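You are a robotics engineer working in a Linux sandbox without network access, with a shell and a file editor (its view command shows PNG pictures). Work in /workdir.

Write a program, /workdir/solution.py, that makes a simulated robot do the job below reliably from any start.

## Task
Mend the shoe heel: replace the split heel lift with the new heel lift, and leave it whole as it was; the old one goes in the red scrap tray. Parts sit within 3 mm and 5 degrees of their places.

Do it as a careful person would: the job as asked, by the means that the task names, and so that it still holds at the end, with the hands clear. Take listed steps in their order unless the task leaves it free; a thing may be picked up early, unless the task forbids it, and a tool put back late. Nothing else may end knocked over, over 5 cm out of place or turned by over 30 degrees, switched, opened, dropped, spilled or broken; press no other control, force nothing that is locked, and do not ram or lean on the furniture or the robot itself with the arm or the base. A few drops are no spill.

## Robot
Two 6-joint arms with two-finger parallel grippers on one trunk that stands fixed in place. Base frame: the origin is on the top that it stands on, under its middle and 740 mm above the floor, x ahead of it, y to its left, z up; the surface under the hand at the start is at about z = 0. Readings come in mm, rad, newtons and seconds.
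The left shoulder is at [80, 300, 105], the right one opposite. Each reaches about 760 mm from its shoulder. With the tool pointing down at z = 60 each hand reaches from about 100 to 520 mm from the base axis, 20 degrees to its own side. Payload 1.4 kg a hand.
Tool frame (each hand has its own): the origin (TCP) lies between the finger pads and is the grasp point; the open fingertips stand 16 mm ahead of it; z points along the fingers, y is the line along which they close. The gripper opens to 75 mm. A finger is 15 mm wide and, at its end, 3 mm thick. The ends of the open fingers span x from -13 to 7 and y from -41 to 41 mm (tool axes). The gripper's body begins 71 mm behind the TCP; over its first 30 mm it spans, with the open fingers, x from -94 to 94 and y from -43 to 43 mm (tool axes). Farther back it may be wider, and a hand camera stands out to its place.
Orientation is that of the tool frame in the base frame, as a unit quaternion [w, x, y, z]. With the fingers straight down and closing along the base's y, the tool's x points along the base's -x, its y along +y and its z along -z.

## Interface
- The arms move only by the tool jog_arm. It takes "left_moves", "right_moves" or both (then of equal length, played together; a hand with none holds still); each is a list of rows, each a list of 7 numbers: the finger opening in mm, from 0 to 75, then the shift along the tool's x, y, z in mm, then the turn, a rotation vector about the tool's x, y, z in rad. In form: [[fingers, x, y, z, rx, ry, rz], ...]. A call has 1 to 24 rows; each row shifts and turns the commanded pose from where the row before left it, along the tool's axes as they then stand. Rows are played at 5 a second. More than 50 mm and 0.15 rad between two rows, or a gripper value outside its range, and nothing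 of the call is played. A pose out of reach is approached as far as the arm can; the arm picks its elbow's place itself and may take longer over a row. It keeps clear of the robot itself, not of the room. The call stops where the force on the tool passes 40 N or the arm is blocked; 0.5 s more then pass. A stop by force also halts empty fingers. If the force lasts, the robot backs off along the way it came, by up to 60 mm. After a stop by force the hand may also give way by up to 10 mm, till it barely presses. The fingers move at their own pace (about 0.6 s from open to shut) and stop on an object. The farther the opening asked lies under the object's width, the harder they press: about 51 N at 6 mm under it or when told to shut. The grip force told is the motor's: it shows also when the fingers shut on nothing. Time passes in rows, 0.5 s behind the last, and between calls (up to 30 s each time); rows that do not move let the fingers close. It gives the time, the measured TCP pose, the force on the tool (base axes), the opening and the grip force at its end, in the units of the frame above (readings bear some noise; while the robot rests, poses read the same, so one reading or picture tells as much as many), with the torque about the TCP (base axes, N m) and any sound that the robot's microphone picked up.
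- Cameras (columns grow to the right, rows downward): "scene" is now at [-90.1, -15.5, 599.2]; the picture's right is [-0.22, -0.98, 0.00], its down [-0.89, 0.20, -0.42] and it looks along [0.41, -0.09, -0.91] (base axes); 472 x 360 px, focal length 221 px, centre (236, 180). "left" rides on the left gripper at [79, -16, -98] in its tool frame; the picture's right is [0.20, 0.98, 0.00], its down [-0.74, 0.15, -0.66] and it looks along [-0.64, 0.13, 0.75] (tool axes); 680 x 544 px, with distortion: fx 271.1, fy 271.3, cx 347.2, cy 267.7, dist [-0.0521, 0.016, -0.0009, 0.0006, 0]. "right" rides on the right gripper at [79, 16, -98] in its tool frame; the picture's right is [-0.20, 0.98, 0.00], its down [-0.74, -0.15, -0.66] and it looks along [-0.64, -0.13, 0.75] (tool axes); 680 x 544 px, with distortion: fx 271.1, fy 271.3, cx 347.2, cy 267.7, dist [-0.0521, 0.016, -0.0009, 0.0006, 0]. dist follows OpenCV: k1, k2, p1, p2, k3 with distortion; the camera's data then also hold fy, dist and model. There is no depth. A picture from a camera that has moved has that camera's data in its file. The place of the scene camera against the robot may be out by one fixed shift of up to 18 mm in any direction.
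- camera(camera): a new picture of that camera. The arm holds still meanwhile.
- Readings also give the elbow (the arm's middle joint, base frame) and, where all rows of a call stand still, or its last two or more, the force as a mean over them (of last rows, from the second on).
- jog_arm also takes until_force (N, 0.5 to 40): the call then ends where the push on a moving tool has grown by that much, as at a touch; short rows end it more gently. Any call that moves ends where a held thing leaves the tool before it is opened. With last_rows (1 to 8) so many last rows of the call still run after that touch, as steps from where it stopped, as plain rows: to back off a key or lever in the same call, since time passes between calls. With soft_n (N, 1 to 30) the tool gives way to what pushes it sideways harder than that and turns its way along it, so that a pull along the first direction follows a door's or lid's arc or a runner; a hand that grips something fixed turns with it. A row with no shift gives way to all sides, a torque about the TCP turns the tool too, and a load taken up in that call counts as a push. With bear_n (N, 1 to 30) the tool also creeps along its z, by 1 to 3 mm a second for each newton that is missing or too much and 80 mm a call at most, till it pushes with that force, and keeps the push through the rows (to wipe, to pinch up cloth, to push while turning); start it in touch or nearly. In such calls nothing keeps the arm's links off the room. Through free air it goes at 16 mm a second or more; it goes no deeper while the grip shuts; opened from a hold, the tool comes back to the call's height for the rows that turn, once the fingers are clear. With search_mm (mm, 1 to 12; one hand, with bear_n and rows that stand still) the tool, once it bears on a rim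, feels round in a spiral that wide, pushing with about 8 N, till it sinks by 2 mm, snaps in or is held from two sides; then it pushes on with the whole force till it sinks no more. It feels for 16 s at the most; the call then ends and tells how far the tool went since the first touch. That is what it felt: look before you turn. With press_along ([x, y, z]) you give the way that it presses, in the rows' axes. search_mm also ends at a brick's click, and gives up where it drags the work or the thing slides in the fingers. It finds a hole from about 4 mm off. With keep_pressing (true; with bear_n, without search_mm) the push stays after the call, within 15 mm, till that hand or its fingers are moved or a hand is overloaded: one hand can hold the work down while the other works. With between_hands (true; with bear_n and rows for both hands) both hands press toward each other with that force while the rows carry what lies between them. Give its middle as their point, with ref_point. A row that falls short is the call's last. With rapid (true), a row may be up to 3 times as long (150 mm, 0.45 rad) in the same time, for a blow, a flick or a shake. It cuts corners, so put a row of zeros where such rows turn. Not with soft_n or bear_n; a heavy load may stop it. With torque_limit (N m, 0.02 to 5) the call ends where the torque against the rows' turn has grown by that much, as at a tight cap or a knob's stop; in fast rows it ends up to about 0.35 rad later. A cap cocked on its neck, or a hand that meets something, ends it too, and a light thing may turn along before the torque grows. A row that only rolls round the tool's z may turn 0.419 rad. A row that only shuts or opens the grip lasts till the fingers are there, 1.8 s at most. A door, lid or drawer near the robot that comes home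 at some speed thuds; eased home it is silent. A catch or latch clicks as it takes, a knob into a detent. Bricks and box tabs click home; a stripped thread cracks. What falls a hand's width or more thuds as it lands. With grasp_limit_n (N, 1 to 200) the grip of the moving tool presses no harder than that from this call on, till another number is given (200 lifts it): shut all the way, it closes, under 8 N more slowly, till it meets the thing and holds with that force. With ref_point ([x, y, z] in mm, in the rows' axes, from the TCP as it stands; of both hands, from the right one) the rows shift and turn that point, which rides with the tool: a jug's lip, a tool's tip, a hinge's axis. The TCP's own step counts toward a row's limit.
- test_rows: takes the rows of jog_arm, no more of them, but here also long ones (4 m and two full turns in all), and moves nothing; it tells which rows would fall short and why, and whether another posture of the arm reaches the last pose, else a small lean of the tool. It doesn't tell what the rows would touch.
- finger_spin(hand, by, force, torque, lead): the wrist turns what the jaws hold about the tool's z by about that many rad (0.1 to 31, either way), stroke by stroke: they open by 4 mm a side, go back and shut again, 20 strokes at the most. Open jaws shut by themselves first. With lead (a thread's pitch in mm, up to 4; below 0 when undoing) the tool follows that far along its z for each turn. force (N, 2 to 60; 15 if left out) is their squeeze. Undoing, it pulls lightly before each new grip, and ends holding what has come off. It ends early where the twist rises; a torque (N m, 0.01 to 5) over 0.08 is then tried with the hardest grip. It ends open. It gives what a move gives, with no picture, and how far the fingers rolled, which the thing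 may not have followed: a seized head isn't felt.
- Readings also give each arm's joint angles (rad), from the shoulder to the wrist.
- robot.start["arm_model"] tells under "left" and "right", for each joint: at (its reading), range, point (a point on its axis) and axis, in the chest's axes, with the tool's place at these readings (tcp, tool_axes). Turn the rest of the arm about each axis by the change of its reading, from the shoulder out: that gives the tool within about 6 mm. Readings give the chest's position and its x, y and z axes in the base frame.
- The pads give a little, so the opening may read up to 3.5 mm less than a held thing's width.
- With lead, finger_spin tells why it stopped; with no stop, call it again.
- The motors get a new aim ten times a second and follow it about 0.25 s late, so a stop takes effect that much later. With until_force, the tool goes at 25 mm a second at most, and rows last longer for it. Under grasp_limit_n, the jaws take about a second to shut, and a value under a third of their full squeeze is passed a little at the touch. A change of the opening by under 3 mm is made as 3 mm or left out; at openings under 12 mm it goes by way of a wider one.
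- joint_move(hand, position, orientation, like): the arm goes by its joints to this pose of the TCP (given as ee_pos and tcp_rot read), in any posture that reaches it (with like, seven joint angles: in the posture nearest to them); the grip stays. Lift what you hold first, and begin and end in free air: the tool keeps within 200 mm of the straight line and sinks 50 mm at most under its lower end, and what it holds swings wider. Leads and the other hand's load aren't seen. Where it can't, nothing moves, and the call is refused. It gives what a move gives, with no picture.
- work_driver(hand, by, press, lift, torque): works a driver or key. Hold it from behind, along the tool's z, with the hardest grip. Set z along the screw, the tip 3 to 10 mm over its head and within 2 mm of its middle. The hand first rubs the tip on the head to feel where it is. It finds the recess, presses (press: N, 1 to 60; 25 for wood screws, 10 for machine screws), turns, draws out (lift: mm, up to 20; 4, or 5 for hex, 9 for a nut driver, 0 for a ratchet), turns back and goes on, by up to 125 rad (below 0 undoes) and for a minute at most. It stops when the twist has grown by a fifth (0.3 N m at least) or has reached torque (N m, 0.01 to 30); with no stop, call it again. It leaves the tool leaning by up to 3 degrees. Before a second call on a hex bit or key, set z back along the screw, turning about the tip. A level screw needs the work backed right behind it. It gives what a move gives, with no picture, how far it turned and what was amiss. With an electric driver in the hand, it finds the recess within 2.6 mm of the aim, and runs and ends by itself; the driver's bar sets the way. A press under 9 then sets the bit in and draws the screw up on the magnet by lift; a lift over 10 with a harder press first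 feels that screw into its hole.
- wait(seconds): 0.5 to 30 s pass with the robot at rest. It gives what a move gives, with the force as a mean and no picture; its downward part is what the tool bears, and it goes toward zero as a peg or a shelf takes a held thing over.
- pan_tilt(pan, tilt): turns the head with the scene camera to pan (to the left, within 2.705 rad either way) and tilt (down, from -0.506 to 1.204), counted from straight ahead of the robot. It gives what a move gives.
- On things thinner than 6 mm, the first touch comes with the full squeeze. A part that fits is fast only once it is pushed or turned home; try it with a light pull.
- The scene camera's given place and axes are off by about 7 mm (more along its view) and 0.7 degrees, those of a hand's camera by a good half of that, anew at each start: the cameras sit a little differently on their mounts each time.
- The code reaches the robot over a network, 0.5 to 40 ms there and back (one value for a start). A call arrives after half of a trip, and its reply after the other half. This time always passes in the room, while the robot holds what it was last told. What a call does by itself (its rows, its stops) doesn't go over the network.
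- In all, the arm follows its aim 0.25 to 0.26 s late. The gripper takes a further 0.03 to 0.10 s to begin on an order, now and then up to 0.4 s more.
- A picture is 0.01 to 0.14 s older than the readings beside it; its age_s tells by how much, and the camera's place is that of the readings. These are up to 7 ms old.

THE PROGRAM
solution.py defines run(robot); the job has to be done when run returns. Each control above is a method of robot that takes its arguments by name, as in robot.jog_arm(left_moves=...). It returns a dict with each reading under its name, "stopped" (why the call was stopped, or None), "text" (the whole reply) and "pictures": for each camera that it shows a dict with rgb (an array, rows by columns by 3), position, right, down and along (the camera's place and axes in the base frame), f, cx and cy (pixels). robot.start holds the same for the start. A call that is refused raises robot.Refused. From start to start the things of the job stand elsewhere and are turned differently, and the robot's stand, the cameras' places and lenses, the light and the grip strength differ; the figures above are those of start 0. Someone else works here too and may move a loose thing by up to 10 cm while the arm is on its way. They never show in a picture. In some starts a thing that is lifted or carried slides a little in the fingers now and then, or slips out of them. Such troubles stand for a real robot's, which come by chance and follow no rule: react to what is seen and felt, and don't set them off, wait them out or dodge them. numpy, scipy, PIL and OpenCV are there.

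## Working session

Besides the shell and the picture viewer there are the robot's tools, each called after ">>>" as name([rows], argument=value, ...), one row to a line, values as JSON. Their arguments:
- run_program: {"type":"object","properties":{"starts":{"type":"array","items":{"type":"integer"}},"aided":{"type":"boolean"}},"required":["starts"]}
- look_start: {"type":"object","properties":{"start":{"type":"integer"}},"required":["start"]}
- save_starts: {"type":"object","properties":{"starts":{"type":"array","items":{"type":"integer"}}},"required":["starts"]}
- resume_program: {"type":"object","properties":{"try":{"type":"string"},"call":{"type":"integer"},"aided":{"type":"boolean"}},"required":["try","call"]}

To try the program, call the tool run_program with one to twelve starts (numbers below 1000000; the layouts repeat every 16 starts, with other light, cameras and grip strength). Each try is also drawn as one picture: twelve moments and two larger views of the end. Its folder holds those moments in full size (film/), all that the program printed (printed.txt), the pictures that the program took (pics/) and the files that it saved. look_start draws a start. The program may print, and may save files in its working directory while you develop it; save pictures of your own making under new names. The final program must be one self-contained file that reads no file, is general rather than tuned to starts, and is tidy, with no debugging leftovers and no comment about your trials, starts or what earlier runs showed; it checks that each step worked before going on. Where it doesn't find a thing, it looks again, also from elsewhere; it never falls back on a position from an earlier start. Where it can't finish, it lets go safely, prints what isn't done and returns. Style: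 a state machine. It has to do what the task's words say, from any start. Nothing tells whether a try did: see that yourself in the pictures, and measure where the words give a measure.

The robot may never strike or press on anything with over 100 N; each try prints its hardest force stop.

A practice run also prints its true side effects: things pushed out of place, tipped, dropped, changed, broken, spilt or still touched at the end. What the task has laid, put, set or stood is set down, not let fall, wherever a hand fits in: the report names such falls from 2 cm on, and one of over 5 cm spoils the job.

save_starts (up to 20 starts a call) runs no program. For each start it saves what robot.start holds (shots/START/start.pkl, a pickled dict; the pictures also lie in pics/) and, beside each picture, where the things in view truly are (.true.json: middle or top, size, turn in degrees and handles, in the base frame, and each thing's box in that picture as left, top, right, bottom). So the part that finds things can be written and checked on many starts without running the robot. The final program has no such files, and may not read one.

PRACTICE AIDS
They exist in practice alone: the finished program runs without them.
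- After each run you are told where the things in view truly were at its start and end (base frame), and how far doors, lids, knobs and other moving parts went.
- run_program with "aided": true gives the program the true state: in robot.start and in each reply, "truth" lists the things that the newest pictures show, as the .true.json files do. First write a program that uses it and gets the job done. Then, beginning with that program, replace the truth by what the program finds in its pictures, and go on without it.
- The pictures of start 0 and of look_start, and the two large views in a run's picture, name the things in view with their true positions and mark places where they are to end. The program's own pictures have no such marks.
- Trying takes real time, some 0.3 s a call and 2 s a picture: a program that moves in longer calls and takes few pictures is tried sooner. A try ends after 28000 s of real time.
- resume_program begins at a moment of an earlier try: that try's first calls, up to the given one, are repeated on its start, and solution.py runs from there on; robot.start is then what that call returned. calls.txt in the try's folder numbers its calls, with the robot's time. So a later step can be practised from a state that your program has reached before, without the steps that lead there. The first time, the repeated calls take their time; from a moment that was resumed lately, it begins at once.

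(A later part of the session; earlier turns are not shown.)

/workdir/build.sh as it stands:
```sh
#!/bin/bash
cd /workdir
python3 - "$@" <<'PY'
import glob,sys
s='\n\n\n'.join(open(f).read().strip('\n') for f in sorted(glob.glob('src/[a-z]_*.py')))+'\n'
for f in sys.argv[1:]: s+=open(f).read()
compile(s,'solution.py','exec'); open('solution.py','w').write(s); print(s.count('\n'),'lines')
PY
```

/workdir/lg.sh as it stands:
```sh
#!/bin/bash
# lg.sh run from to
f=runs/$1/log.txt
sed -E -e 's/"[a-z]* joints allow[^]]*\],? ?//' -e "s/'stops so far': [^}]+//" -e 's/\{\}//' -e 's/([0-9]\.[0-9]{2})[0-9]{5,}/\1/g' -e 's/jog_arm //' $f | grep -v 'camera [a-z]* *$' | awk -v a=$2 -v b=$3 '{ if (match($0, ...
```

View /workdir/runs/035_start139/film.png

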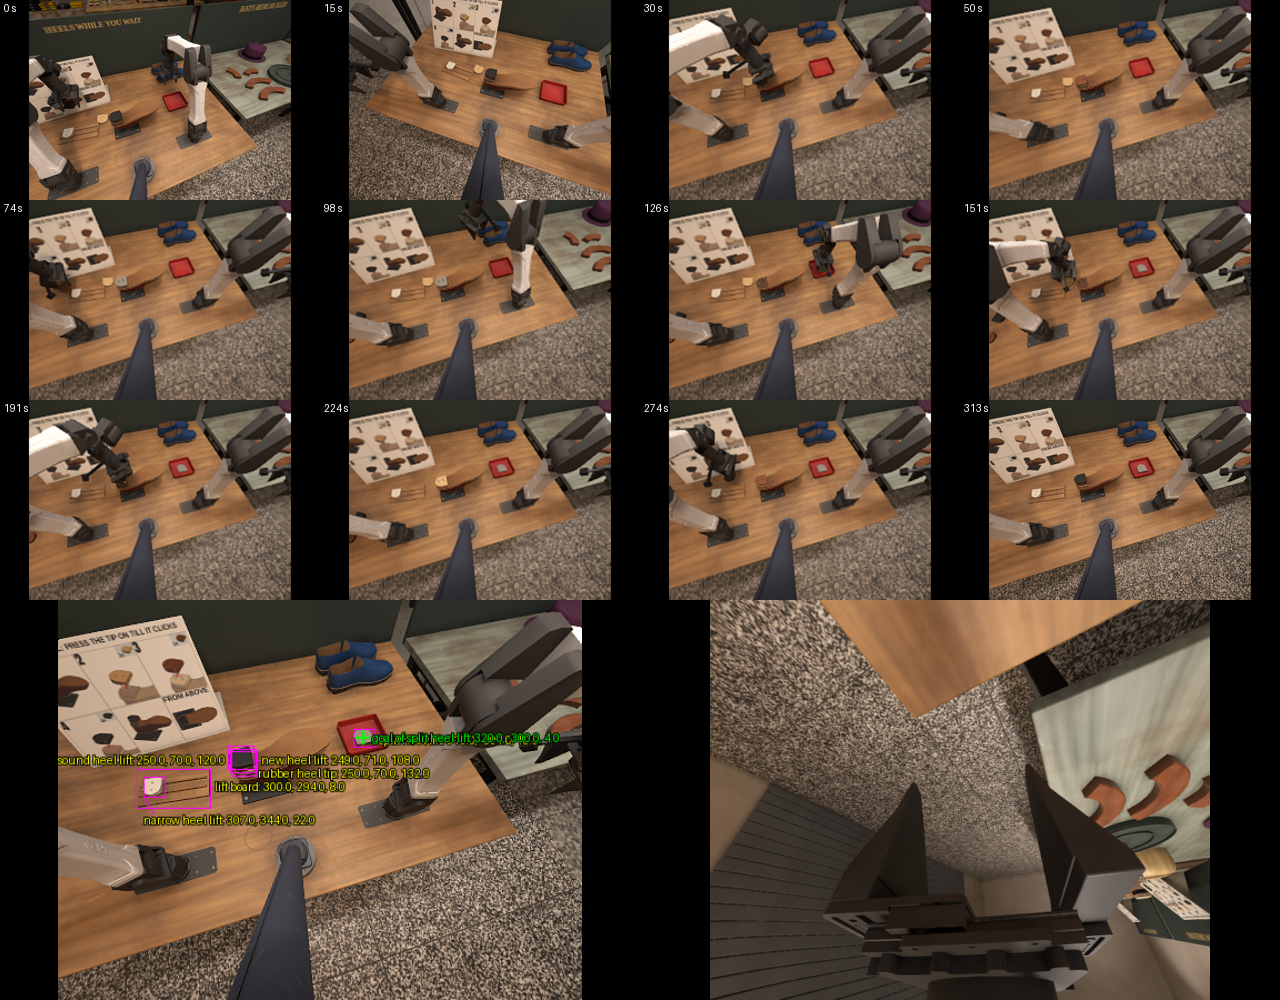

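```bash
cd /workdir && ./build.sh dev_hook.py && grep -l "slipped" runs/*/printed.txt | while read f; do echo "$f: $(grep slipped $f | tr '\n' ';' | cut -c1-150)"; done | tail -40
```

```text
1730 lines
runs/016_start0/printed.txt: scrap: the split heel lift slipped out of the fingers;
runs/017_start0/printed.txt: put_on: the sound heel lift slipped out of the fingers;
runs/017_start9/printed.txt: park: the rubber heel tip slipped out of the fingers;park: the rubber heel tip slipped out of the fingers;park: the rubber heel tip slipped out of the
runs/020_start6/printed.txt: park: the rubber heel tip slipped out of the fingers;park: the sound heel lift slipped out of the fingers;
runs/027_start16/printed.txt: pick_up: the sound heel lift slipped out of the fingers;
runs/027_start28/printed.txt: take_off: the split heel lift slipped out of the fingers;
runs/027_start31/printed.txt: pick_up: the rubber heel tip slipped out of the fingers;
runs/028_start33/printed.txt: put_on: the new heel lift slipped out of the fingers;
runs/028_start35/printed.txt: park: the new heel lift slipped out of the fingers;
runs/028_start37/printed.txt: park: the rubber heel tip slipped out of the fingers;
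runs/028_start39/printed.txt: take_off: the rubber heel tip slipped out of the fingers;
runs/030_start50/printed.txt: put_on: the sound heel lift slipped out of the fingers;
runs/030_start54/printed.txt: pick_up: the new heel lift slipped out of the fingers;
runs/030_start59/printed.txt: take_off: the rubber heel tip slipped out of the fingers;
runs/031_start100/printed.txt: take_off: the rubber heel tip slipped out of the fingers;pick_up: the rubber heel tip slipped out of the fingers;scrap: the split heel lift slipped ou
runs/031_start101/printed.txt: park: the rubber heel tip slipped out of the fingers;put_on: the sound heel lift slipped out of the fingers;put_on: the sound heel lift slipped out of
runs/031_start105/printed.txt: park: the rubber heel tip slipped out of the fingers;scrap: the split heel lift slipped out of the fingers;
runs/031_start96/printed.txt: pick_up: the sound heel lift slipped out of the fingers;
runs/031_start97/printed.txt: park: the rubber heel tip slipped out of the fingers;
runs/031_start98/printed.txt: park: the new heel lift slipped out of the fingers;put_on: the new heel lift slipped out of the fingers;park: the new heel lift slipped out of the fin
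runs/033_start100/printed.txt: take_off: the rubber heel tip slipped out of the fingers;put_on: the new heel lift slipped out of the fingers;put_on: the rubber heel tip slipped out 
runs/033_start102/printed.txt: park: the sound heel lift slipped out of the fingers;scrap: the split heel lift slipped out of the fingers;park: the new heel lift slipped out of the 
runs/033_start103/printed.txt: park: the rubber heel tip slipped out of the fingers;park: the sound heel lift slipped out of the fingers;put_on: the rubber heel tip slipped out of t
runs/033_start104/printed.txt: park: the rubber heel tip slipped out of the fingers;park: the sound heel lift slipped out of the fingers;put_on: the sound heel lift slipped out of t
runs/033_start105/printed.txt: park: the rubber heel tip slipped out of the fingers;park: the sound heel lift slipped out of the fingers;scrap: the split heel lift slipped out of th
runs/033_start106/printed.txt: take_off: the sound heel lift slipped out of the fingers;park: the sound heel lift slipped out of the fingers;scrap: the split heel lift slipped out o
runs/033_start97/printed.txt: park: the sound heel lift slipped out of the fingers;park: the new heel lift slipped out of the fingers;put_on: the new heel lift slipped out of the f
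runs/033_start99/printed.txt: park: the rubber heel tip slipped out of the fingers;park: the sound heel lift slipped out of the fingers;scrap: the split heel lift slipped out of th
runs/035_start132/printed.txt: park: the sound heel lift slipped out of the fingers;
runs/035_start139/printed.txt: park: the rubber heel tip slipped out of the fingers;
```

>>> run_program(starts=[140,141,142,143,144,145,146,147,148,149,150,151])

```text
start 140: the program ran to its end; ended at 385 s after 245 calls; force stops 0; side effects: none; picture: runs/036_start140/film.png
truly, at the start (base frame, mm): new heel lift middle [248.0, 52.0, 6.0], turned 112.0 degrees; sound heel lift middle [200.0, -29.0, 120.0], turned -90.0 degrees; rubber heel tip middle [200.0, -30.0, 132.0], turned -90.0 degrees; split heel lift middle [200.0, -29.0, 108.0], turned -90.0 degrees; red scrap tray top [270.0, -400.0, 4.0], turned -90.0 degrees; leaflet middle [526.0, 205.0, 133.0], turned -95.0 degrees; narrow heel lift middle [262.0, 250.0, 22.0], turned 0.0 degrees; lift board middle [260.0, 200.0, 8.0], turned -90.0 degrees; red scrap tray middle [270.0, -400.0, 15.0], turned -90.0 degrees; mended loafer middle [528.0, -487.0, 44.0], turned -82.0 degrees; mended loafer middle [632.0, -473.0, 44.0], turned -82.0 degrees
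truly, at the end (base frame, mm): new heel lift middle [199.0, -29.0, 108.0], turned -90.0 degrees; sound heel lift middle [200.0, -29.0, 120.0], turned -90.0 degrees; rubber heel tip middle [200.0, -30.0, 132.0], turned -90.0 degrees; split heel lift middle [266.0, -402.0, 10.0], turned 149.0 degrees; red scrap tray top [270.0, -400.0, 4.0], turned -90.0 degrees; red scrap tray middle [270.0, -400.0, 15.0], turned -90.0 degrees
pick_up: the new heel lift is not where it was
The heel is mended and the split lift lies in the tray.
survey:rubber#0 take_off:rubber#10 park:rubber#26 take_off:sound#38 park:sound#50 take_off:split#63 scrap:split#76 pick_up:new#89 park:new#113 pick_up:new#125! recover:new#136 pick_up:new#139 put_on:new#152 pick_up:sound#170 put_on:sound#182 pick_up:rubber#199 put_on:rubber#211 press_home:#225 finish:#241

start 141: the program ran to its end; ended at 349 s after 236 calls; force stops 0; side effects: none; picture: runs/036_start141/film.png
truly, at the start (base frame, mm): sound heel lift middle [250.0, 71.0, 120.0], turned -90.0 degrees; rubber heel tip middle [250.0, 70.0, 132.0], turned -90.0 degrees; split heel lift middle [250.0, 71.0, 108.0], turned -90.0 degrees; red scrap tray top [320.0, -300.0, 4.0], turned -90.0 degrees; narrow heel lift middle [312.0, 350.0, 22.0], turned 0.0 degrees; red scrap tray middle [320.0, -300.0, 15.0], turned -90.0 degrees; lift board middle [310.0, 300.0, 8.0], turned -90.0 degrees; leaflet middle [543.0, 341.0, 133.0], turned -88.0 degrees; mended loafer middle [578.0, -387.0, 44.0], turned -82.0 degrees; mended loafer middle [682.0, -373.0, 44.0], turned -82.0 degrees
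truly, at the end (base frame, mm): new heel lift middle [249.0, 71.0, 108.0], turned -90.0 degrees; sound heel lift middle [250.0, 70.0, 120.0], turned -90.0 degrees; rubber heel tip middle [250.0, 70.0, 132.0], turned -90.0 degrees; split heel lift middle [322.0, -304.0, 10.0], turned -179.0 degrees; red scrap tray top [320.0, -300.0, 4.0], turned -90.0 degrees; narrow heel lift middle [312.0, 350.0, 22.0], turned 0.0 degrees; lift board middle [310.0, 300.0, 8.0], turned -90.0 degrees
put_on: the rubber heel tip slipped out of the fingers
The heel is mended and the split lift lies in the tray.
survey:rubber#0 take_off:rubber#10 park:rubber#23 take_off:sound#33 park:sound#45 take_off:split#55 scrap:split#74 search:new#88 pick_up:new#96 draw_out:new#98 pick_up:new#108 put_on:new#120 pick_up:sound#140 put_on:sound#152 pick_up:rubber#169 put_on:rubber#181! recover:rubber#183 search:rubber#186 pick_up:rubber#188 put_on:rubber#201 press_home:#218 finish:#232

start 142: the program ran to its end; ended at 349 s after 231 calls; force stops 0; side effects: none; picture: runs/036_start142/film.png
truly, at the start (base frame, mm): new heel lift middle [339.0, 242.0, 6.0], turned 54.0 degrees; sound heel lift middle [250.0, 171.0, 120.0], turned -90.0 degrees; rubber heel tip middle [250.0, 170.0, 132.0], turned -90.0 degrees; split heel lift middle [250.0, 171.0, 108.0], turned -90.0 degrees; red scrap tray top [320.0, -200.0, 4.0], turned -90.0 degrees; red scrap tray middle [320.0, -200.0, 15.0], turned -90.0 degrees; lift board middle [310.0, 400.0, 8.0], turned -90.0 degrees; mended loafer middle [578.0, -287.0, 44.0], turned -82.0 degrees; narrow heel lift middle [312.0, 450.0, 22.0], turned 0.0 degrees; leaflet middle [622.0, 354.0, 133.0], turned -100.0 degrees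; mended loafer middle [682.0, -273.0, 44.0], turned -82.0 degrees
truly, at the end (base frame, mm): new heel lift middle [250.0, 171.0, 108.0], turned -90.0 degrees; sound heel lift middle [250.0, 171.0, 120.0], turned -90.0 degrees; rubber heel tip middle [250.0, 170.0, 132.0], turned -89.0 degrees; split heel lift middle [330.0, -203.0, 10.0], turned -159.0 degrees; red scrap tray top [320.0, -200.0, 4.0], turned -90.0 degrees; narrow heel lift middle [312.0, 450.0, 22.0], turned 0.0 degrees; lift board middle [310.0, 400.0, 8.0], turned -90.0 degrees
The heel is mended and the split lift lies in the tray.
survey:rubber#0 take_off:rubber#10 park:rubber#23 take_off:sound#33 park:sound#45 take_off:split#55 scrap:split#80 search:new#93 pick_up:new#100 park:new#111 pick_up:new#121 put_on:new#132 pick_up:sound#148 put_on:sound#160 pick_up:rubber#176 put_on:rubber#188 press_home:#211 finish:#227

start 143: the program ran to its end; ended at 327 s after 217 calls; force stops 0; side effects: none; picture: runs/036_start143/film.png
truly, at the start (base frame, mm): new heel lift middle [286.0, 200.0, 6.0], turned -168.0 degrees; sound heel lift middle [250.0, 71.0, 120.0], turned -90.0 degrees; rubber heel tip middle [250.0, 70.0, 132.0], turned -90.0 degrees; split heel lift middle [250.0, 71.0, 108.0], turned -90.0 degrees; red scrap tray top [320.0, -300.0, 4.0], turned -90.0 degrees; red scrap tray middle [320.0, -300.0, 15.0], turned -90.0 degrees; leaflet middle [554.0, 362.0, 133.0], turned -73.0 degrees; lift board middle [289.0, 351.0, 8.0], turned -58.0 degrees; narrow heel lift middle [264.0, 394.0, 22.0], turned 32.0 degrees; mended loafer middle [578.0, -387.0, 44.0], turned -82.0 degrees; mended loafer middle [682.0, -373.0, 44.0], turned -82.0 degrees
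truly, at the end (base frame, mm): new heel lift middle [250.0, 71.0, 108.0], turned -90.0 degrees; sound heel lift middle [249.0, 71.0, 120.0], turned -90.0 degrees; rubber heel tip middle [250.0, 70.0, 132.0], turned -90.0 degrees; split heel lift middle [316.0, -304.0, 10.0], turned 178.0 degrees; red scrap tray top [320.0, -300.0, 4.0], turned -90.0 degrees; narrow heel lift middle [264.0, 394.0, 22.0], turned 32.0 degrees; lift board middle [289.0, 351.0, 8.0], turned -58.0 degrees
The heel is mended and the split lift lies in the tray.
survey:rubber#0 take_off:rubber#11 park:rubber#26 take_off:sound#36 park:sound#48 take_off:split#58 scrap:split#78 pick_up:new#92 park:new#104 pick_up:new#115 put_on:new#126 pick_up:sound#143 put_on:sound#155 pick_up:rubber#172 put_on:rubber#184 press_home:#200 finish:#213

start 144: the program ran to its end; ended at 278 s after 180 calls; force stops 0; side effects: none; picture: runs/036_start144/film.png
truly, at the start (base frame, mm): new heel lift middle [407.0, 247.0, 6.0], turned 49.0 degrees; sound heel lift middle [250.0, 71.0, 120.0], turned -90.0 degrees; rubber heel tip middle [250.0, 70.0, 132.0], turned -90.0 degrees; split heel lift middle [250.0, 71.0, 108.0], turned -90.0 degrees; red scrap tray top [320.0, -300.0, 4.0], turned -90.0 degrees; red scrap tray middle [320.0, -300.0, 15.0], turned -90.0 degrees; narrow heel lift middle [312.0, 350.0, 22.0], turned 0.0 degrees; lift board middle [310.0, 300.0, 8.0], turned -90.0 degrees; leaflet middle [608.0, 265.0, 133.0], turned -88.0 degrees; mended loafer middle [578.0, -387.0, 44.0], turned -82.0 degrees; mended loafer middle [682.0, -373.0, 44.0], turned -82.0 degrees
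truly, at the end (base frame, mm): new heel lift middle [251.0, 71.0, 108.0], turned -90.0 degrees; sound heel lift middle [250.0, 70.0, 120.0], turned -90.0 degrees; rubber heel tip middle [250.0, 70.0, 132.0], turned -90.0 degrees; split heel lift middle [316.0, -305.0, 10.0], turned 178.0 degrees; red scrap tray top [320.0, -300.0, 4.0], turned -90.0 degrees; narrow heel lift middle [312.0, 350.0, 22.0], turned 0.0 degrees
The heel is mended and the split lift lies in the tray.
survey:rubber#0 take_off:rubber#10 park:rubber#24 take_off:sound#34 park:sound#46 take_off:split#56 scrap:split#69 pick_up:new#82 put_on:new#94 pick_up:sound#108 put_on:sound#120 pick_up:rubber#134 put_on:rubber#146 press_home:#162 finish:#176

start 145: the program ran to its end; ended at 337 s after 229 calls; force stops 0; side effects: none; picture: runs/036_start145/film.png
truly, at the start (base frame, mm): new heel lift middle [216.0, 308.0, 6.0], turned 168.0 degrees; sound heel lift middle [250.0, 171.0, 120.0], turned -90.0 degrees; rubber heel tip middle [250.0, 170.0, 132.0], turned -90.0 degrees; split heel lift middle [250.0, 171.0, 108.0], turned -90.0 degrees; red scrap tray top [320.0, -200.0, 4.0], turned -90.0 degrees; red scrap tray middle [320.0, -200.0, 15.0], turned -90.0 degrees; mended loafer middle [578.0, -287.0, 44.0], turned -82.0 degrees; lift board middle [310.0, 400.0, 8.0], turned -90.0 degrees; narrow heel lift middle [312.0, 450.0, 22.0], turned 0.0 degrees; leaflet middle [520.0, 474.0, 133.0], turned -99.0 degrees; mended loafer middle [682.0, -273.0, 44.0], turned -82.0 degrees
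truly, at the end (base frame, mm): new heel lift middle [251.0, 171.0, 108.0], turned -90.0 degrees; sound heel lift middle [251.0, 170.0, 120.0], turned -90.0 degrees; rubber heel tip middle [250.0, 170.0, 132.0], turned -90.0 degrees; split heel lift middle [329.0, -201.0, 10.0], turned -160.0 degrees; red scrap tray top [320.0, -200.0, 4.0], turned -90.0 degrees; narrow heel lift middle [312.0, 450.0, 22.0], turned 0.0 degrees; lift board middle [310.0, 400.0, 8.0], turned -90.0 degrees
pick_up: the sound heel lift is not where it was
The heel is mended and the split lift lies in the tray.
survey:rubber#0 take_off:rubber#10 park:rubber#22 take_off:sound#32 park:sound#44 take_off:split#54 scrap:split#77 pick_up:new#94 park:new#108 pick_up:new#119 put_on:new#134 pick_up:sound#148! recover:sound#153 pick_up:sound#156 put_on:sound#167 pick_up:rubber#183 put_on:rubber#195 press_home:#211 finish:#225

start 146: the program ran to its end; ended at 342 s after 228 calls; force stops 0; side effects: none; picture: runs/036_start146/film.png
truly, at the start (base frame, mm): new heel lift middle [195.0, 198.0, 6.0], turned 155.0 degrees; sound heel lift middle [250.0, 71.0, 120.0], turned -90.0 degrees; rubber heel tip middle [250.0, 70.0, 132.0], turned -90.0 degrees; split heel lift middle [250.0, 71.0, 108.0], turned -90.0 degrees; red scrap tray top [320.0, -300.0, 4.0], turned -90.0 degrees; red scrap tray middle [320.0, -300.0, 15.0], turned -90.0 degrees; narrow heel lift middle [312.0, 350.0, 22.0], turned 0.0 degrees; lift board middle [310.0, 300.0, 8.0], turned -90.0 degrees; leaflet middle [607.0, 388.0, 133.0], turned -104.0 degrees; mended loafer middle [578.0, -387.0, 44.0], turned -82.0 degrees; mended loafer middle [682.0, -373.0, 44.0], turned -82.0 degrees
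truly, at the end (base frame, mm): new heel lift middle [250.0, 71.0, 108.0], turned -90.0 degrees; sound heel lift middle [250.0, 70.0, 120.0], turned -90.0 degrees; rubber heel tip middle [250.0, 70.0, 132.0], turned -90.0 degrees; split heel lift middle [317.0, -305.0, 10.0], turned 178.0 degrees; red scrap tray top [320.0, -300.0, 4.0], turned -90.0 degrees; narrow heel lift middle [312.0, 350.0, 22.0], turned 0.0 degrees
pick_up: the sound heel lift is not where it was
The heel is mended and the split lift lies in the tray.
survey:rubber#0 take_off:rubber#10 park:rubber#22 take_off:sound#32 park:sound#44 take_off:split#54 scrap:split#72 pick_up:new#86 park:new#98 pick_up:new#109 put_on:new#120 pick_up:sound#139! recover:sound#144 pick_up:sound#147 search:sound#149 pick_up:sound#158 put_on:sound#169 pick_up:rubber#183 put_on:rubber#195 press_home:#211 finish:#224

start 147: the program ran to its end; ended at 334 s after 220 calls; force stops 0; side effects: none; picture: runs/036_start147/film.png
truly, at the start (base frame, mm): new heel lift middle [187.0, 155.0, 6.0], turned -6.0 degrees; sound heel lift middle [250.0, 71.0, 120.0], turned -90.0 degrees; rubber heel tip middle [250.0, 70.0, 132.0], turned -90.0 degrees; split heel lift middle [250.0, 71.0, 108.0], turned -90.0 degrees; red scrap tray top [320.0, -300.0, 4.0], turned -90.0 degrees; red scrap tray middle [320.0, -300.0, 15.0], turned -90.0 degrees; narrow heel lift middle [312.0, 350.0, 22.0], turned 0.0 degrees; lift board middle [310.0, 300.0, 8.0], turned -90.0 degrees; leaflet middle [588.0, 236.0, 133.0], turned -81.0 degrees; mended loafer middle [578.0, -387.0, 44.0], turned -82.0 degrees; mended loafer middle [682.0, -373.0, 44.0], turned -82.0 degrees
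truly, at the end (base frame, mm): new heel lift middle [250.0, 71.0, 108.0], turned -90.0 degrees; sound heel lift middle [250.0, 70.0, 120.0], turned -91.0 degrees; rubber heel tip middle [250.0, 70.0, 132.0], turned -89.0 degrees; split heel lift middle [319.0, -305.0, 10.0], turned 178.0 degrees; red scrap tray top [320.0, -300.0, 4.0], turned -90.0 degrees; narrow heel lift middle [312.0, 350.0, 22.0], turned 0.0 degrees
The heel is mended and the split lift lies in the tray.
survey:rubber#0 take_off:rubber#10 park:rubber#26 take_off:sound#36 park:sound#50 take_off:split#60 scrap:split#81 pick_up:new#94 park:new#108 pick_up:new#119 put_on:new#130 pick_up:sound#146 put_on:sound#160 pick_up:rubber#174 put_on:rubber#186 press_home:#202 finish:#216

start 148: the program ran to its end; ended at 363 s after 244 calls; force stops 0; side effects: none; picture: runs/036_start148/film.png
truly, at the start (base frame, mm): new heel lift middle [184.0, 164.0, 6.0], turned -144.0 degrees; sound heel lift middle [250.0, 71.0, 120.0], turned -90.0 degrees; rubber heel tip middle [250.0, 70.0, 132.0], turned -90.0 degrees; split heel lift middle [250.0, 71.0, 108.0], turned -90.0 degrees; red scrap tray top [320.0, -300.0, 4.0], turned -90.0 degrees; red scrap tray middle [320.0, -300.0, 15.0], turned -90.0 degrees; narrow heel lift middle [312.0, 350.0, 22.0], turned 0.0 degrees; lift board middle [310.0, 300.0, 8.0], turned -90.0 degrees; leaflet middle [585.0, 238.0, 133.0], turned -94.0 degrees; mended loafer middle [578.0, -387.0, 44.0], turned -82.0 degrees; mended loafer middle [682.0, -373.0, 44.0], turned -82.0 degrees
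truly, at the end (base frame, mm): new heel lift middle [250.0, 71.0, 108.0], turned -90.0 degrees; sound heel lift middle [249.0, 70.0, 120.0], turned -90.0 degrees; rubber heel tip middle [250.0, 70.0, 132.0], turned -91.0 degrees; split heel lift middle [319.0, -303.0, 10.0], turned 178.0 degrees; red scrap tray top [320.0, -300.0, 4.0], turned -90.0 degrees; narrow heel lift middle [312.0, 350.0, 22.0], turned 0.0 degrees; lift board middle [310.0, 300.0, 8.0], turned -90.0 degrees
pick_up: the new heel lift is not where it was
The heel is mended and the split lift lies in the tray.
survey:rubber#0 take_off:rubber#10 park:rubber#23 take_off:sound#33 park:sound#45 take_off:split#55 scrap:split#74 pick_up:new#86! recover:new#92 pick_up:new#95 put_on:new#107 pick_up:sound#125 put_on:sound#137 pick_up:rubber#154 put_on:rubber#166 pick_up:rubber#195 put_on:rubber#208 press_home:#227 finish:#240

start 149: the program ran to its end; ended at 336 s after 225 calls; force stops 0; side effects: none; picture: runs/036_start149/film.png
truly, at the start (base frame, mm): new heel lift middle [246.0, 182.0, 16.0], turned 16.0 degrees; sound heel lift middle [150.0, 21.0, 120.0], turned -90.0 degrees; rubber heel tip middle [150.0, 20.0, 132.0], turned -90.0 degrees; split heel lift middle [150.0, 21.0, 108.0], turned -90.0 degrees; red scrap tray top [220.0, -350.0, 4.0], turned -90.0 degrees; narrow heel lift middle [196.0, 294.0, 22.0], turned 6.0 degrees; lift board middle [199.0, 245.0, 8.0], turned -84.0 degrees; leaflet middle [475.0, 347.0, 133.0], turned -96.0 degrees; mended loafer middle [478.0, -437.0, 44.0], turned -82.0 degrees; red scrap tray middle [220.0, -350.0, 15.0], turned -90.0 degrees; mended loafer middle [582.0, -423.0, 44.0], turned -82.0 degrees
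truly, at the end (base frame, mm): new heel lift middle [150.0, 21.0, 108.0], turned -90.0 degrees; sound heel lift middle [150.0, 21.0, 120.0], turned -90.0 degrees; rubber heel tip middle [150.0, 20.0, 132.0], turned -90.0 degrees; split heel lift middle [214.0, -351.0, 10.0], turned -157.0 degrees; red scrap tray top [220.0, -350.0, 4.0], turned -90.0 degrees; red scrap tray middle [220.0, -350.0, 15.0], turned -90.0 degrees; narrow heel lift middle [193.0, 300.0, 22.0], turned 6.0 degrees; lift board middle [197.0, 250.0, 8.0], turned -83.0 degrees
pick_up: the sound heel lift slipped out of the fingers
The heel is mended and the split lift lies in the tray.
survey:rubber#0 take_off:rubber#10 park:rubber#22 take_off:sound#33 park:sound#48 take_off:split#60 scrap:split#74 search:new#87 pick_up:new#94 put_on:new#106 pick_up:sound#123! recover:sound#134 search:sound#137 pick_up:sound#139 put_on:sound#150 pick_up:rubber#171 put_on:rubber#183 pick_up:rubber#202 press_home:#204 finish:#221

start 150: the program ran to its end; ended at 326 s after 213 calls; force stops 0; side effects: none; picture: runs/036_start150/film.png
truly, at the start (base frame, mm): new heel lift middle [371.0, 175.0, 10.0], turned 174.0 degrees; sound heel lift middle [200.0, 21.0, 120.0], turned -90.0 degrees; rubber heel tip middle [200.0, 20.0, 132.0], turned -90.0 degrees; split heel lift middle [200.0, 21.0, 108.0], turned -90.0 degrees; red scrap tray top [270.0, -350.0, 4.0], turned -90.0 degrees; red scrap tray middle [270.0, -350.0, 15.0], turned -90.0 degrees; narrow heel lift middle [252.0, 200.0, 22.0], turned 36.0 degrees; leaflet middle [569.0, 178.0, 133.0], turned -82.0 degrees; lift board middle [281.0, 159.0, 8.0], turned -54.0 degrees; mended loafer middle [528.0, -437.0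, 44.0], turned -82.0 degrees; mended loafer middle [632.0, -423.0, 44.0], turned -82.0 degrees
truly, at the end (base frame, mm): new heel lift middle [200.0, 21.0, 108.0], turned -90.0 degrees; sound heel lift middle [200.0, 21.0, 120.0], turned -90.0 degrees; rubber heel tip middle [200.0, 20.0, 132.0], turned -90.0 degrees; split heel lift middle [266.0, -356.0, 10.0], turned 164.0 degrees; red scrap tray top [270.0, -350.0, 4.0], turned -90.0 degrees; red scrap tray middle [270.0, -350.0, 15.0], turned -90.0 degrees
The heel is mended and the split lift lies in the tray.
survey:rubber#0 take_off:rubber#10 park:rubber#24 take_off:sound#34 park:sound#45 take_off:split#55 scrap:split#68 pick_up:new#81 park:new#96 pick_up:new#107 put_on:new#118 pick_up:sound#134 put_on:sound#146 pick_up:rubber#165 put_on:rubber#177 press_home:#195 finish:#209

start 151: the program ran to its end; ended at 284 s after 192 calls; force stops 0; side effects: none; picture: runs/036_start151/film.png
truly, at the start (base frame, mm): new heel lift middle [261.0, 258.0, 6.0], turned -68.0 degrees; sound heel lift middle [200.0, 71.0, 120.0], turned -90.0 degrees; rubber heel tip middle [200.0, 70.0, 132.0], turned -90.0 degrees; split heel lift middle [200.0, 71.0, 108.0], turned -90.0 degrees; red scrap tray top [270.0, -300.0, 4.0], turned -90.0 degrees; leaflet middle [541.0, 242.0, 133.0], turned -87.0 degrees; red scrap tray middle [270.0, -300.0, 15.0], turned -90.0 degrees; mended loafer middle [528.0, -387.0, 44.0], turned -82.0 degrees; narrow heel lift middle [239.0, 384.0, 22.0], turned -33.0 degrees; lift board middle [211.0, 343.0, 8.0], turned -123.0 degrees; mended loafer middle [632.0, -373.0, 44.0], turned -82.0 degrees
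truly, at the end (base frame, mm): new heel lift middle [200.0, 71.0, 108.0], turned -90.0 degrees; sound heel lift middle [200.0, 71.0, 120.0], turned -90.0 degrees; rubber heel tip middle [200.0, 70.0, 132.0], turned -90.0 degrees; split heel lift middle [266.0, -303.0, 10.0], turned 177.0 degrees; red scrap tray top [270.0, -300.0, 4.0], turned -90.0 degrees; narrow heel lift middle [239.0, 384.0, 22.0], turned -33.0 degrees; lift board middle [211.0, 343.0, 8.0], turned -123.0 degrees; red scrap tray middle [270.0, -300.0, 15.0], turned -90.0 degrees
The heel is mended and the split lift lies in the tray.
survey:rubber#0 take_off:rubber#10 park:rubber#26 take_off:sound#36 park:sound#48 take_off:split#58 scrap:split#78 pick_up:new#91 put_on:new#103 pick_up:sound#118 put_on:sound#130 pick_up:rubber#146 put_on:rubber#158 press_home:#175 finish:#188
```

```bash
cd /workdir && cat lg2.sh; ./lg2.sh 036_start148 166 200 | cut -c1-220; echo; ./lg2.sh 036_start149 192 206 | cut -c1-220
```

```text
#!/bin/bash
./lg.sh "$@" | grep -v "stand False" | sed -E 's/ T \[[^]]*\]//; s/ tint \[[^]]*\]//; s/(heel lift|heel tip)//; s/  +/ /g; s/array//'
== put_on rubber t=255.2 #166
 #167 260.9 left 24 [373.5, 312.0, 79.5] F [-1.7, 0.7, -0.6] g 50.8 49.1 
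 #168 266.2 left 24 [243.8, 54.9, 198.9] F [-1.56, 1.89, -2.47] g 50.8 49.2 
 held rubber 0.80/67 0.68/59 0.82/67 0.80/67 0.73/67 0.69/67 tips [ 6.3 -0.5 5.2] rot [ 0.2 -16. -0.2]
 stand True 0.92/129 [237.5 71.3 102.6] -89.5 off [0. 0.2 0.4 3.4 0.7 0.1] held@stand [ 0.8 -1.1 71.1] [-0.3 1.3 -0.1]
 held rubber 0.79/67 0.70/56 0.77/66 0.79/66 0.72/68 0.57/68 tips [ 6.5 -0.5 5. ] rot [ 0.5 -16.2 -0.1]
 stand True 0.94/129 [237.5 71.3 102.4] -89.5 off [0. 0.2 0.4 3.4 0.7 0.1] held@stand [ 0.6 -1.2 71.5] [-0.5 1.5 -0.3]
 #171 268.6 left 6 [244.8, 52.3, 161.1] F [1.12, -2.24, 1.18] g 53.3 51.0 
 approach err [-0.3 -2.7 -0.3]
 held rubber 0.81/67 tips [ 6.8 -0.4 4.8] rot [ 0.3 -16.3 -0.4]
 stand True 0.91/118 [239. 71.9 102.9] -89.0 off [0. 0.2 0.4 3.4 0.7 0.1] held@stand [ 3.9 -1.6 32.9] [ 0.3 -0.3 -0.1]
 #173 270.4 left 6 [245.4, 55.4, 160.9] F [0.94, -2.12, 0.64] g 53.3 50.2 
 approach err [-1.7 0.3 -0.8]
 held rubber 0.81/66 tips [ 7.4 -0.3 4.8] rot [ 0. -14.7 -0.6]
 stand True 0.93/118 [238.6 72.2 102.5] -89.0 off [0. 0.2 0.4 3.4 0.7 0.1] held@stand [ 0.3 -1.2 32.8] [ 0. -1.5 -0.4]
 #175 272.3 left 6 [247.9, 55.0, 160.3] F [1.12, -2.18, 1.35] g 53.3 50.4 
 approach err [ 1.1 0.3 -0.3]
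 held rubber 0.80/67 0.83/56 0.88/66 0.82/67 0.68/67 0.69/68 tips [ 9.9 -0.5 4.6] rot [-1.1 -6.6 -1.7]
 stand True 0.93/108 [238.9 71.8 103. ] -89.0 off [0. 0.2 0.4 3.4 0.7 0.1] held@stand [-1.7 1.1 31.5] [ 0.9 -8.2 1.5]
 #177 274.6 left 7 [247.9, 49.1, 160.3] F [1.6, -1.86, 1.16] g 53.3 50.0 
 approach err [ 1. -0.1 0.6]
 held rubber 0.87/66 tips [ 8.9 -0.3 5.8] rot [-1.3 -5.9 -1.7]
 stand True 0.94/111 [238.7 72.3 103.3] -89.2 off [0. 0.2 0.4 3.4 0.7 0.1] held@stand [ 2.8 1.4 32.4] [ 0.2 -1.3 0.4]
 #179 276.4 left 6 [247.3, 50.1, 159.7] F [1.4, -2.6, 1.29] g 53.3 50.1 
 approach err [ 0.8 -0.4 -0.4]
 held rubber 0.87/66 tips [ 8.9 -0.5 5.8] rot [-1.4 -5.1 -1.7]
 stand True 0.92/108 [239.2 72. 104.4] -89.2 off [0. 0.2 0.4 3.4 0.7 0.1] held@stand [ 1. 0.8 32. ] [ 0.2 -0.7 0.2]
 #181 279.0 left 10 [247.1, 50.1, 155.1] F [1.03, -2.04, 8.42] g 53.3 50.2 
 push (12, 1.5) 6.6 lag [ -1. 5. 29. -31. 0. -1.]
 stand True 0.92/108 [238.9 72.6 103.3] -89.1 off [0. 0.2 0.4 3.4 0.7 0.1] held@stand [ 1.4 1.1 27.6] [ 0.5 -1.1 0.2]
 #183 295.8 left 2 [245.3, 48.5, 155.0] F [-0.11, 0.08, 9.38] g 53.3 49.7 {'the left tool went since the first touch': [-0.1, -0.3, 0.0]}
 #184 296.6 joint_move left 0 [246.0, 48.8, 155.7] F [0.7, 0.3, -0.9] g 53.3 49.4 
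 stand True 0.94/113 [237.7 71.7 103.8] -89.3 off [0. 0.2 0.4 3.4 0.7 0.1] held@stand [ 2. 1.8 27.5] [ 2.7 -1.8 0.4]
 #186 298.2 left 5 [246.0, 49.0, 155.7] F [0.94, -1.69, 6.8] g 53.3 49.9 
 push (np.float64(11.49),) 11.3 lag [ -1. -6. 35. -34. 1. 1.]
 stand True 0.94/115 [238. 71.1 103.4] -89.4 off [0. 0.2 0.4 3.4 0.7 0.1] held@stand [ 2. 1.9 27.6] [ 3.5 -3. 0.4]
 #188 299.6 left 4 [246.1, 49.5, 156.3] F [1.06, -1.91, 5.28] g 53.3 49.8 
 #189 301.1 left 5 [245.8, 49.2, 154.8] F [-0.61, -0.08, 13.84] g 53.3 49.7 
 #190 303.0 left 7 [245.5, 49.1, 154.6] F [-1.42, 0.35, 17.96] g 53.3 50.1 
 #191 304.1 left 3 [246.0, 49.3, 156.6] F [-0.88, 1.32, 0.63] g 53.3 50.0 
 #192 305.2 left 3 [245.8, 49.1, 156.8] F [-0.15, 0.15, -0.42] g 53.3 50.2 
 #193 306.5 left 3 [245.9, 49.1, 156.8] F [-0.32, 0.88, -1.01] g 74.9 0.2 
 #194 308.2 left 6 [246.1, 49.9, 191.9] F [-1.06, 2.22, -1.76] g 74.9 0.0 
 stand True 0.83/167 [238.7 72.4 103.5] -89.3 off [0. 0.2 0.4 3.4 0.7 0.1] 
 part rubber 0.83/65 (([241.6, 69.5, 126.8]), -91, 5, [-1.46, -0.20, -0.28])
== pick_up rubber t=308.2 #195
 #196 310.5 left 8 [239.8, 90.9, 223.3] F [1.02, -1.8, 2.65] g 74.9 0.0 
 stand True 0.85/167 [241.7 71.1 102.1] -88.5 off [0. 0.2 0.5 2.9 0.4 0.1] 
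 inspect rubber [241.6 69.5 126.8] left
 sighted 0.91/73 0.74/70 0.49/69 0.58/52 [(0.91, [245.0, 66.0, 129.0], 12), (0.58, [367.0, 232.0, 131.0], 7), (0.49, [118.0, -77.0, 131.0], 9)]
 tracked rubber True [244.6 66.3 128.6]
 grips left [(22.8, 11, 0, 15), (22.3, 11, 0, 20), (21.8, 11, 0, 25), (21.3, 11, 0, 30)]
 grips right []
 #198 313.4 left 9 [256.8, 53.4, 197.0] F [-2.59, 1.58, -2.24] g 74.9 0.1 
 part rubber 0.91/66 (([239.6, 67.1, 129.5]), -90, 13, [-1.47, -0.21, -0.28])
 #200 314.9 left 5 [251.8, 54.0, 166.7] F [2.17, -2.42, 1.56] g 74.9 0.1 
 part rubber 0.91/67 (([238.9, 65.2, 131.1]), -90, 12, [-1.71, -0.20, -0.28])

 #193 295.9 left 5 [133.3, -8.1, 164.2] F [0.11, -2.94, 1.2] g 53.0 57.7 
 approach err [-0.3 -0.8 -0.1]
 held rubber 0.88/67 tips [ 3.8 -0.5 5.6] rot [ -0. -13.7 0.2]
 stand True 0.89/121 [128.9 17.1 102.7] -88.5 off [0. 0.3 0.8 5.3 0.2 0.1] held@stand [ 1. -0.3 32.7] [-0.2 -0. -0.1]
 #195 298.8 left 11 [133.7, -8.2, 155.1] F [-0.16, -1.68, 6.61] g 53.0 57.8 
 push (12, 1.5) 3.3 lag [ -3. -0. 24. -30. -1. 1.]
 stand True 0.87/115 [128. 18.2 102.2] -88.4 off [0. 0.3 0.8 5.3 0.2 0.1] held@stand [ 1.7 0.4 24.5] [-0.2 -0. -0.1]
 #197 300.3 left 4 [133.5, -8.0, 155.8] F [0.47, -2.0, 6.33] g 53.0 57.6 
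 push (np.float64(8.50),) 8.4 lag [ -5. -4. 26. -29. -4. 2.]
 stand True 0.86/117 [128. 17.9 101.9] -88.5 off [0. 0.3 0.8 5.3 0.2 0.1] held@stand [ 1.8 0.5 24.7] [ 0.2 -1.1 -0.1]
 #199 301.6 left 3 [133.6, -8.1, 156.0] F [0.21, 0.07, 4.02] g 53.0 57.5 
 #200 302.9 left 3 [133.4, -8.2, 156.1] F [0.05, -0.23, 0.75] g 75.0 0.0 
 #201 304.7 left 6 [132.8, -6.7, 190.4] F [-0.38, 2.55, -2.03] g 75.0 0.1 
 stand True 0.87/173 [127.5 18.3 102.5] -88.5 off [0. 0.3 0.8 5.3 0.2 0.1] 
 part rubber 0.90/66 (([127.9, 17.7, 124.6]), -88, 9, [-1.65, -0.20, -0.30])
== pick_up rubber t=304.7 #202
 #203 306.5 left 5 [145.5, 25.1, 222.5] F [0.39, -1.5, 1.67] g 75.0 0.0 
 stand True 0.86/163 [132.1 17.2 101.9] -88.3 off [0. 0.3 0.6 5.3 0.4 0.1] 
 inspect rubber [127.9 17.7 124.6] left
 sighted 0.96/68 0.79/44 0.68/37 0.50/53 [(0.96, [131.0, 18.0, 129.0], 1), (0.79, [23.0, 45.0, 115.0], 7), (0.68, [78.0, -98.0, 126.0], 5), (0.5, [8.0, 32.0, 124.0], 2)]
 tracked rubber True 
== press_home t=306.5 #204
 #205 308.5 left 5 [133.0, -9.8, 201.7] F [-0.51, 2.57, -2.89] g 75.0 0.0 
 stand True 0.89/171 [127.2 16.4 103. ] -88.9 off [0. 0.3 0.8 5.3 0.2 0.1] 
 stand True 0.88/172 [127.3 15.6 102.6] -88.9 off [0. 0.3 0.8 5.3 0.2 0.1] 
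```

```bash
cd /workdir && ls runs | tail -32 | tr '\n' ' '; echo; for d in runs/034*; do echo $d; ls $d/pics | wc -l; head -c 600 $d/printed.txt; done; cat tmp/t.py | head -40; grep -h DROP runs/03[13]*/log.txt | cut -c1-120
```

```text
033_start102 033_start103 033_start104 033_start105 033_start106 033_start97 033_start99 034_start99 035_start128 035_start129 035_start130 035_start131 035_start132 035_start133 035_start134 035_start135 035_start136 035_start137 035_start138 035_start139 036_start140 036_start141 036_start142 036_start143 036_start144 036_start145 036_start146 036_start147 036_start148 036_start149 036_start150 036_start151 
runs/034_start99
24
81 right [ 358. -140.    0.] 3.7 []
87 left [ 358. -140.    0.] 3.4 []
92 right [ 448. -140.    0.] 3.9 []
94 right [ 448. -140.    0.] 3.8 []
96 right [ 268. -140.    0.] 3.7 []
98 right [358. -50.   0.] 4.2 []
103 left [358. -50.   0.] 3.8 []
107 right [ 358. -230.    0.] 3.6 []
109 right [ 358. -230.    0.] 3.6 [(0.9, [522.0, -432.0, 18.0], 33)]

exec(open('tmp/lib.py').read())
os.system('cp -n runs/033_start99/pics/000_* runs/034_start99/pics/')
fs=[f for f in sorted(glob.glob('runs/034_start99/pics/*.png')) if '/000' not in f][-9:]; ims=[]
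for f in fs:
    hand=f.split('_')[-1][:-4]
    s=Shot(vis.load(f)); s.shade=1; c=np.array([329,-98,26.])
    view=TopView(s,c+[20,20,0],100,3.0); T=[t for t in TUMBLED_TURNS if t[:3,2]@view.ray<-0.4]
    G=view.likely_parts(SPLIT,3,T,15); out=[]
    for g in G:
        f_=fit_model(s,part_model(SPLIT),inverse(s.pose)@g,spread(10,20),8)
        if f_: p=s.pose@f_.pose; out.append(f'{f_.score:.2f} m{f_.marks:.2f} n{f_.count} {carry(p,centre_of(SPLIT)).round()} t{tilt(g)/DEG:.0f}>{tilt(p)/DEG:.0f} h{np.arctan2(p[1,2],p[0,2])/DEG:.0f} {s.top_tint(SPLIT,f_.pose)}')
    print(f[-14:],' | '.join(out))
    ims.append(cv2.resize(cv2.imread(f),None,fx=.66,fy=.66))
cv2.imwrite('tmp/v.png',tile(ims,3))
   DROP rubber heel tip [254.8  64.5 175.7] [([263.0, 66.0, 135.0], -89, 12)]
   DROP split heel lift [ 301.2 -292.2  169.2] []
   DROP sound heel lift [334.8 186.1 168. ] []
   DROP sound heel lift [265.1  79.  186.1] []
   DROP rubber heel tip [166.4  32.9 187.2] [([169.0, 19.0, 134.0], -64, 12)]
   DROP sound heel lift [283.3 566.2 216.8] [([296.0, 553.0, 6.0], 49, 0)]
   DROP sound heel lift [367.4 255.2 190. ] [([316.0, 366.0, 6.0], 130, 0)]
   DROP sound heel lift [251.2 121.3 155.2] []
   DROP rubber heel tip [346.8 396.1 189. ] [([314.0, 314.0, 22.0], -110, 180)]
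   DROP split heel lift [298.5 -71.2 189.5] [([464.0, -59.0, 6.0], 70, 0)]
   DROP new heel lift [197.8 198.9  85. ] [([195.0, 199.0, 6.0], 156, 0)]
   DROP new heel lift [257.6  71.7 169.8] []
   DROP new heel lift [ 65.9 596.1  31.2] [([80.0, 625.0, 6.0], 174, 180)]
   DROP new heel lift [307.3 481.4 126.8] [([282.0, 494.0, 12.0], 108, 168)]
   DROP rubber heel tip [239.7  67.1 183.5] [([250.0, 70.0, 133.0], -88, 0)]
   DROP new heel lift [239.2  70.7 115.3] [([250.0, 71.0, 108.0], -90, 0)]
   DROP new heel lift [242.5  67.7 176. ] [([250.0, 71.0, 108.0], -90, 0)]
   DROP rubber heel tip [340.7 380.9  74.8] [([343.0, 421.0, 10.0], 15, 9)]
   DROP sound heel lift [221.5 563.7  85.6] [([155.0, 563.0, 17.0], 45, 0)]
   DROP split heel lift [ 271.1 -344.6  140.8] [([242.0, -377.0, 10.0], 17, 180)]
   DROP new heel lift [372.7 355.8  78.7] [([383.0, 305.0, 6.0], -170, 0)]
   DROP sound heel lift [216.7  18.6 194.8] [([356.0, -32.0, 6.0], 144, 0)]
   DROP rubber heel tip [329.3 354.9  72.7] [([320.0, 306.0, 6.0], -16, 0)]
   DROP sound heel lift [240.1  94.8 178. ] [([128.0, 215.0, 6.0], -72, 180)]
   DROP rubber heel tip [288.2 136.9 138.2] [([282.0, 156.0, 6.0], -59, 0)]
   DROP rubber heel tip [277.9 216.7 170.6] [([323.0, 228.0, 11.0], -38, 169)]
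   DROP sound heel lift [206.7 534.7 114.4] [([226.0, 515.0, 6.0], 52, 0)]
   DROP sound heel lift [293.8 293.   70.9] [([323.0, 327.0, 22.0], -20, 0)]
   DROP rubber heel tip [179.9 553.4 116.9] [([185.0, 560.0, 6.0], 23, 180)]
   DROP rubber heel tip [371.  210.6  73.4] [([356.0, 160.0, 13.0], -48, 12)]
   DROP sound heel lift [177.7 561.1 139.9] [([134.0, 570.0, 6.0], 62, 180)]
   DROP split heel lift [ 344.9 -258.9   79.3] [([389.0, -225.0, 6.0], -160, 0)]
   DROP sound heel lift [248.2  65.  190.4] [([250.0, 71.0, 120.0], -89, 0)]
   DROP sound heel lift [333.9 351.9  71.3] [([352.0, 314.0, 22.0], -8, 36)]
   DROP split heel lift [349.3 -85.4 185.7] [([405.0, -153.0, 6.0], -108, 0)]
   DROP sound heel lift [306.6 288.2  84.6] [([337.0, 218.0, 11.0], 126, 171)]
   DROP new heel lift [256.6 468.   79.9] [([210.0, 488.0, 6.0], 119, 0)]
   DROP new heel lift [226.6 485.8  74.5] [([211.0, 491.0, 6.0], 118, 0)]
   DROP sound heel lift [194.4 544.6 151.7] [([229.0, 524.0, 6.0], -119, 180)]
   DROP rubber heel tip [271.6 486.9  71.8] [([306.0, 447.0, 6.0], 22, 0)]
   DROP sound heel lift [327.1 184.4  81. ] [([282.0, 175.0, 11.0], -74, 10)]
   DROP split heel lift [ 348.9 -146.8  180.9] [([329.0, -98.0, 29.0], -47, 90)]
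```

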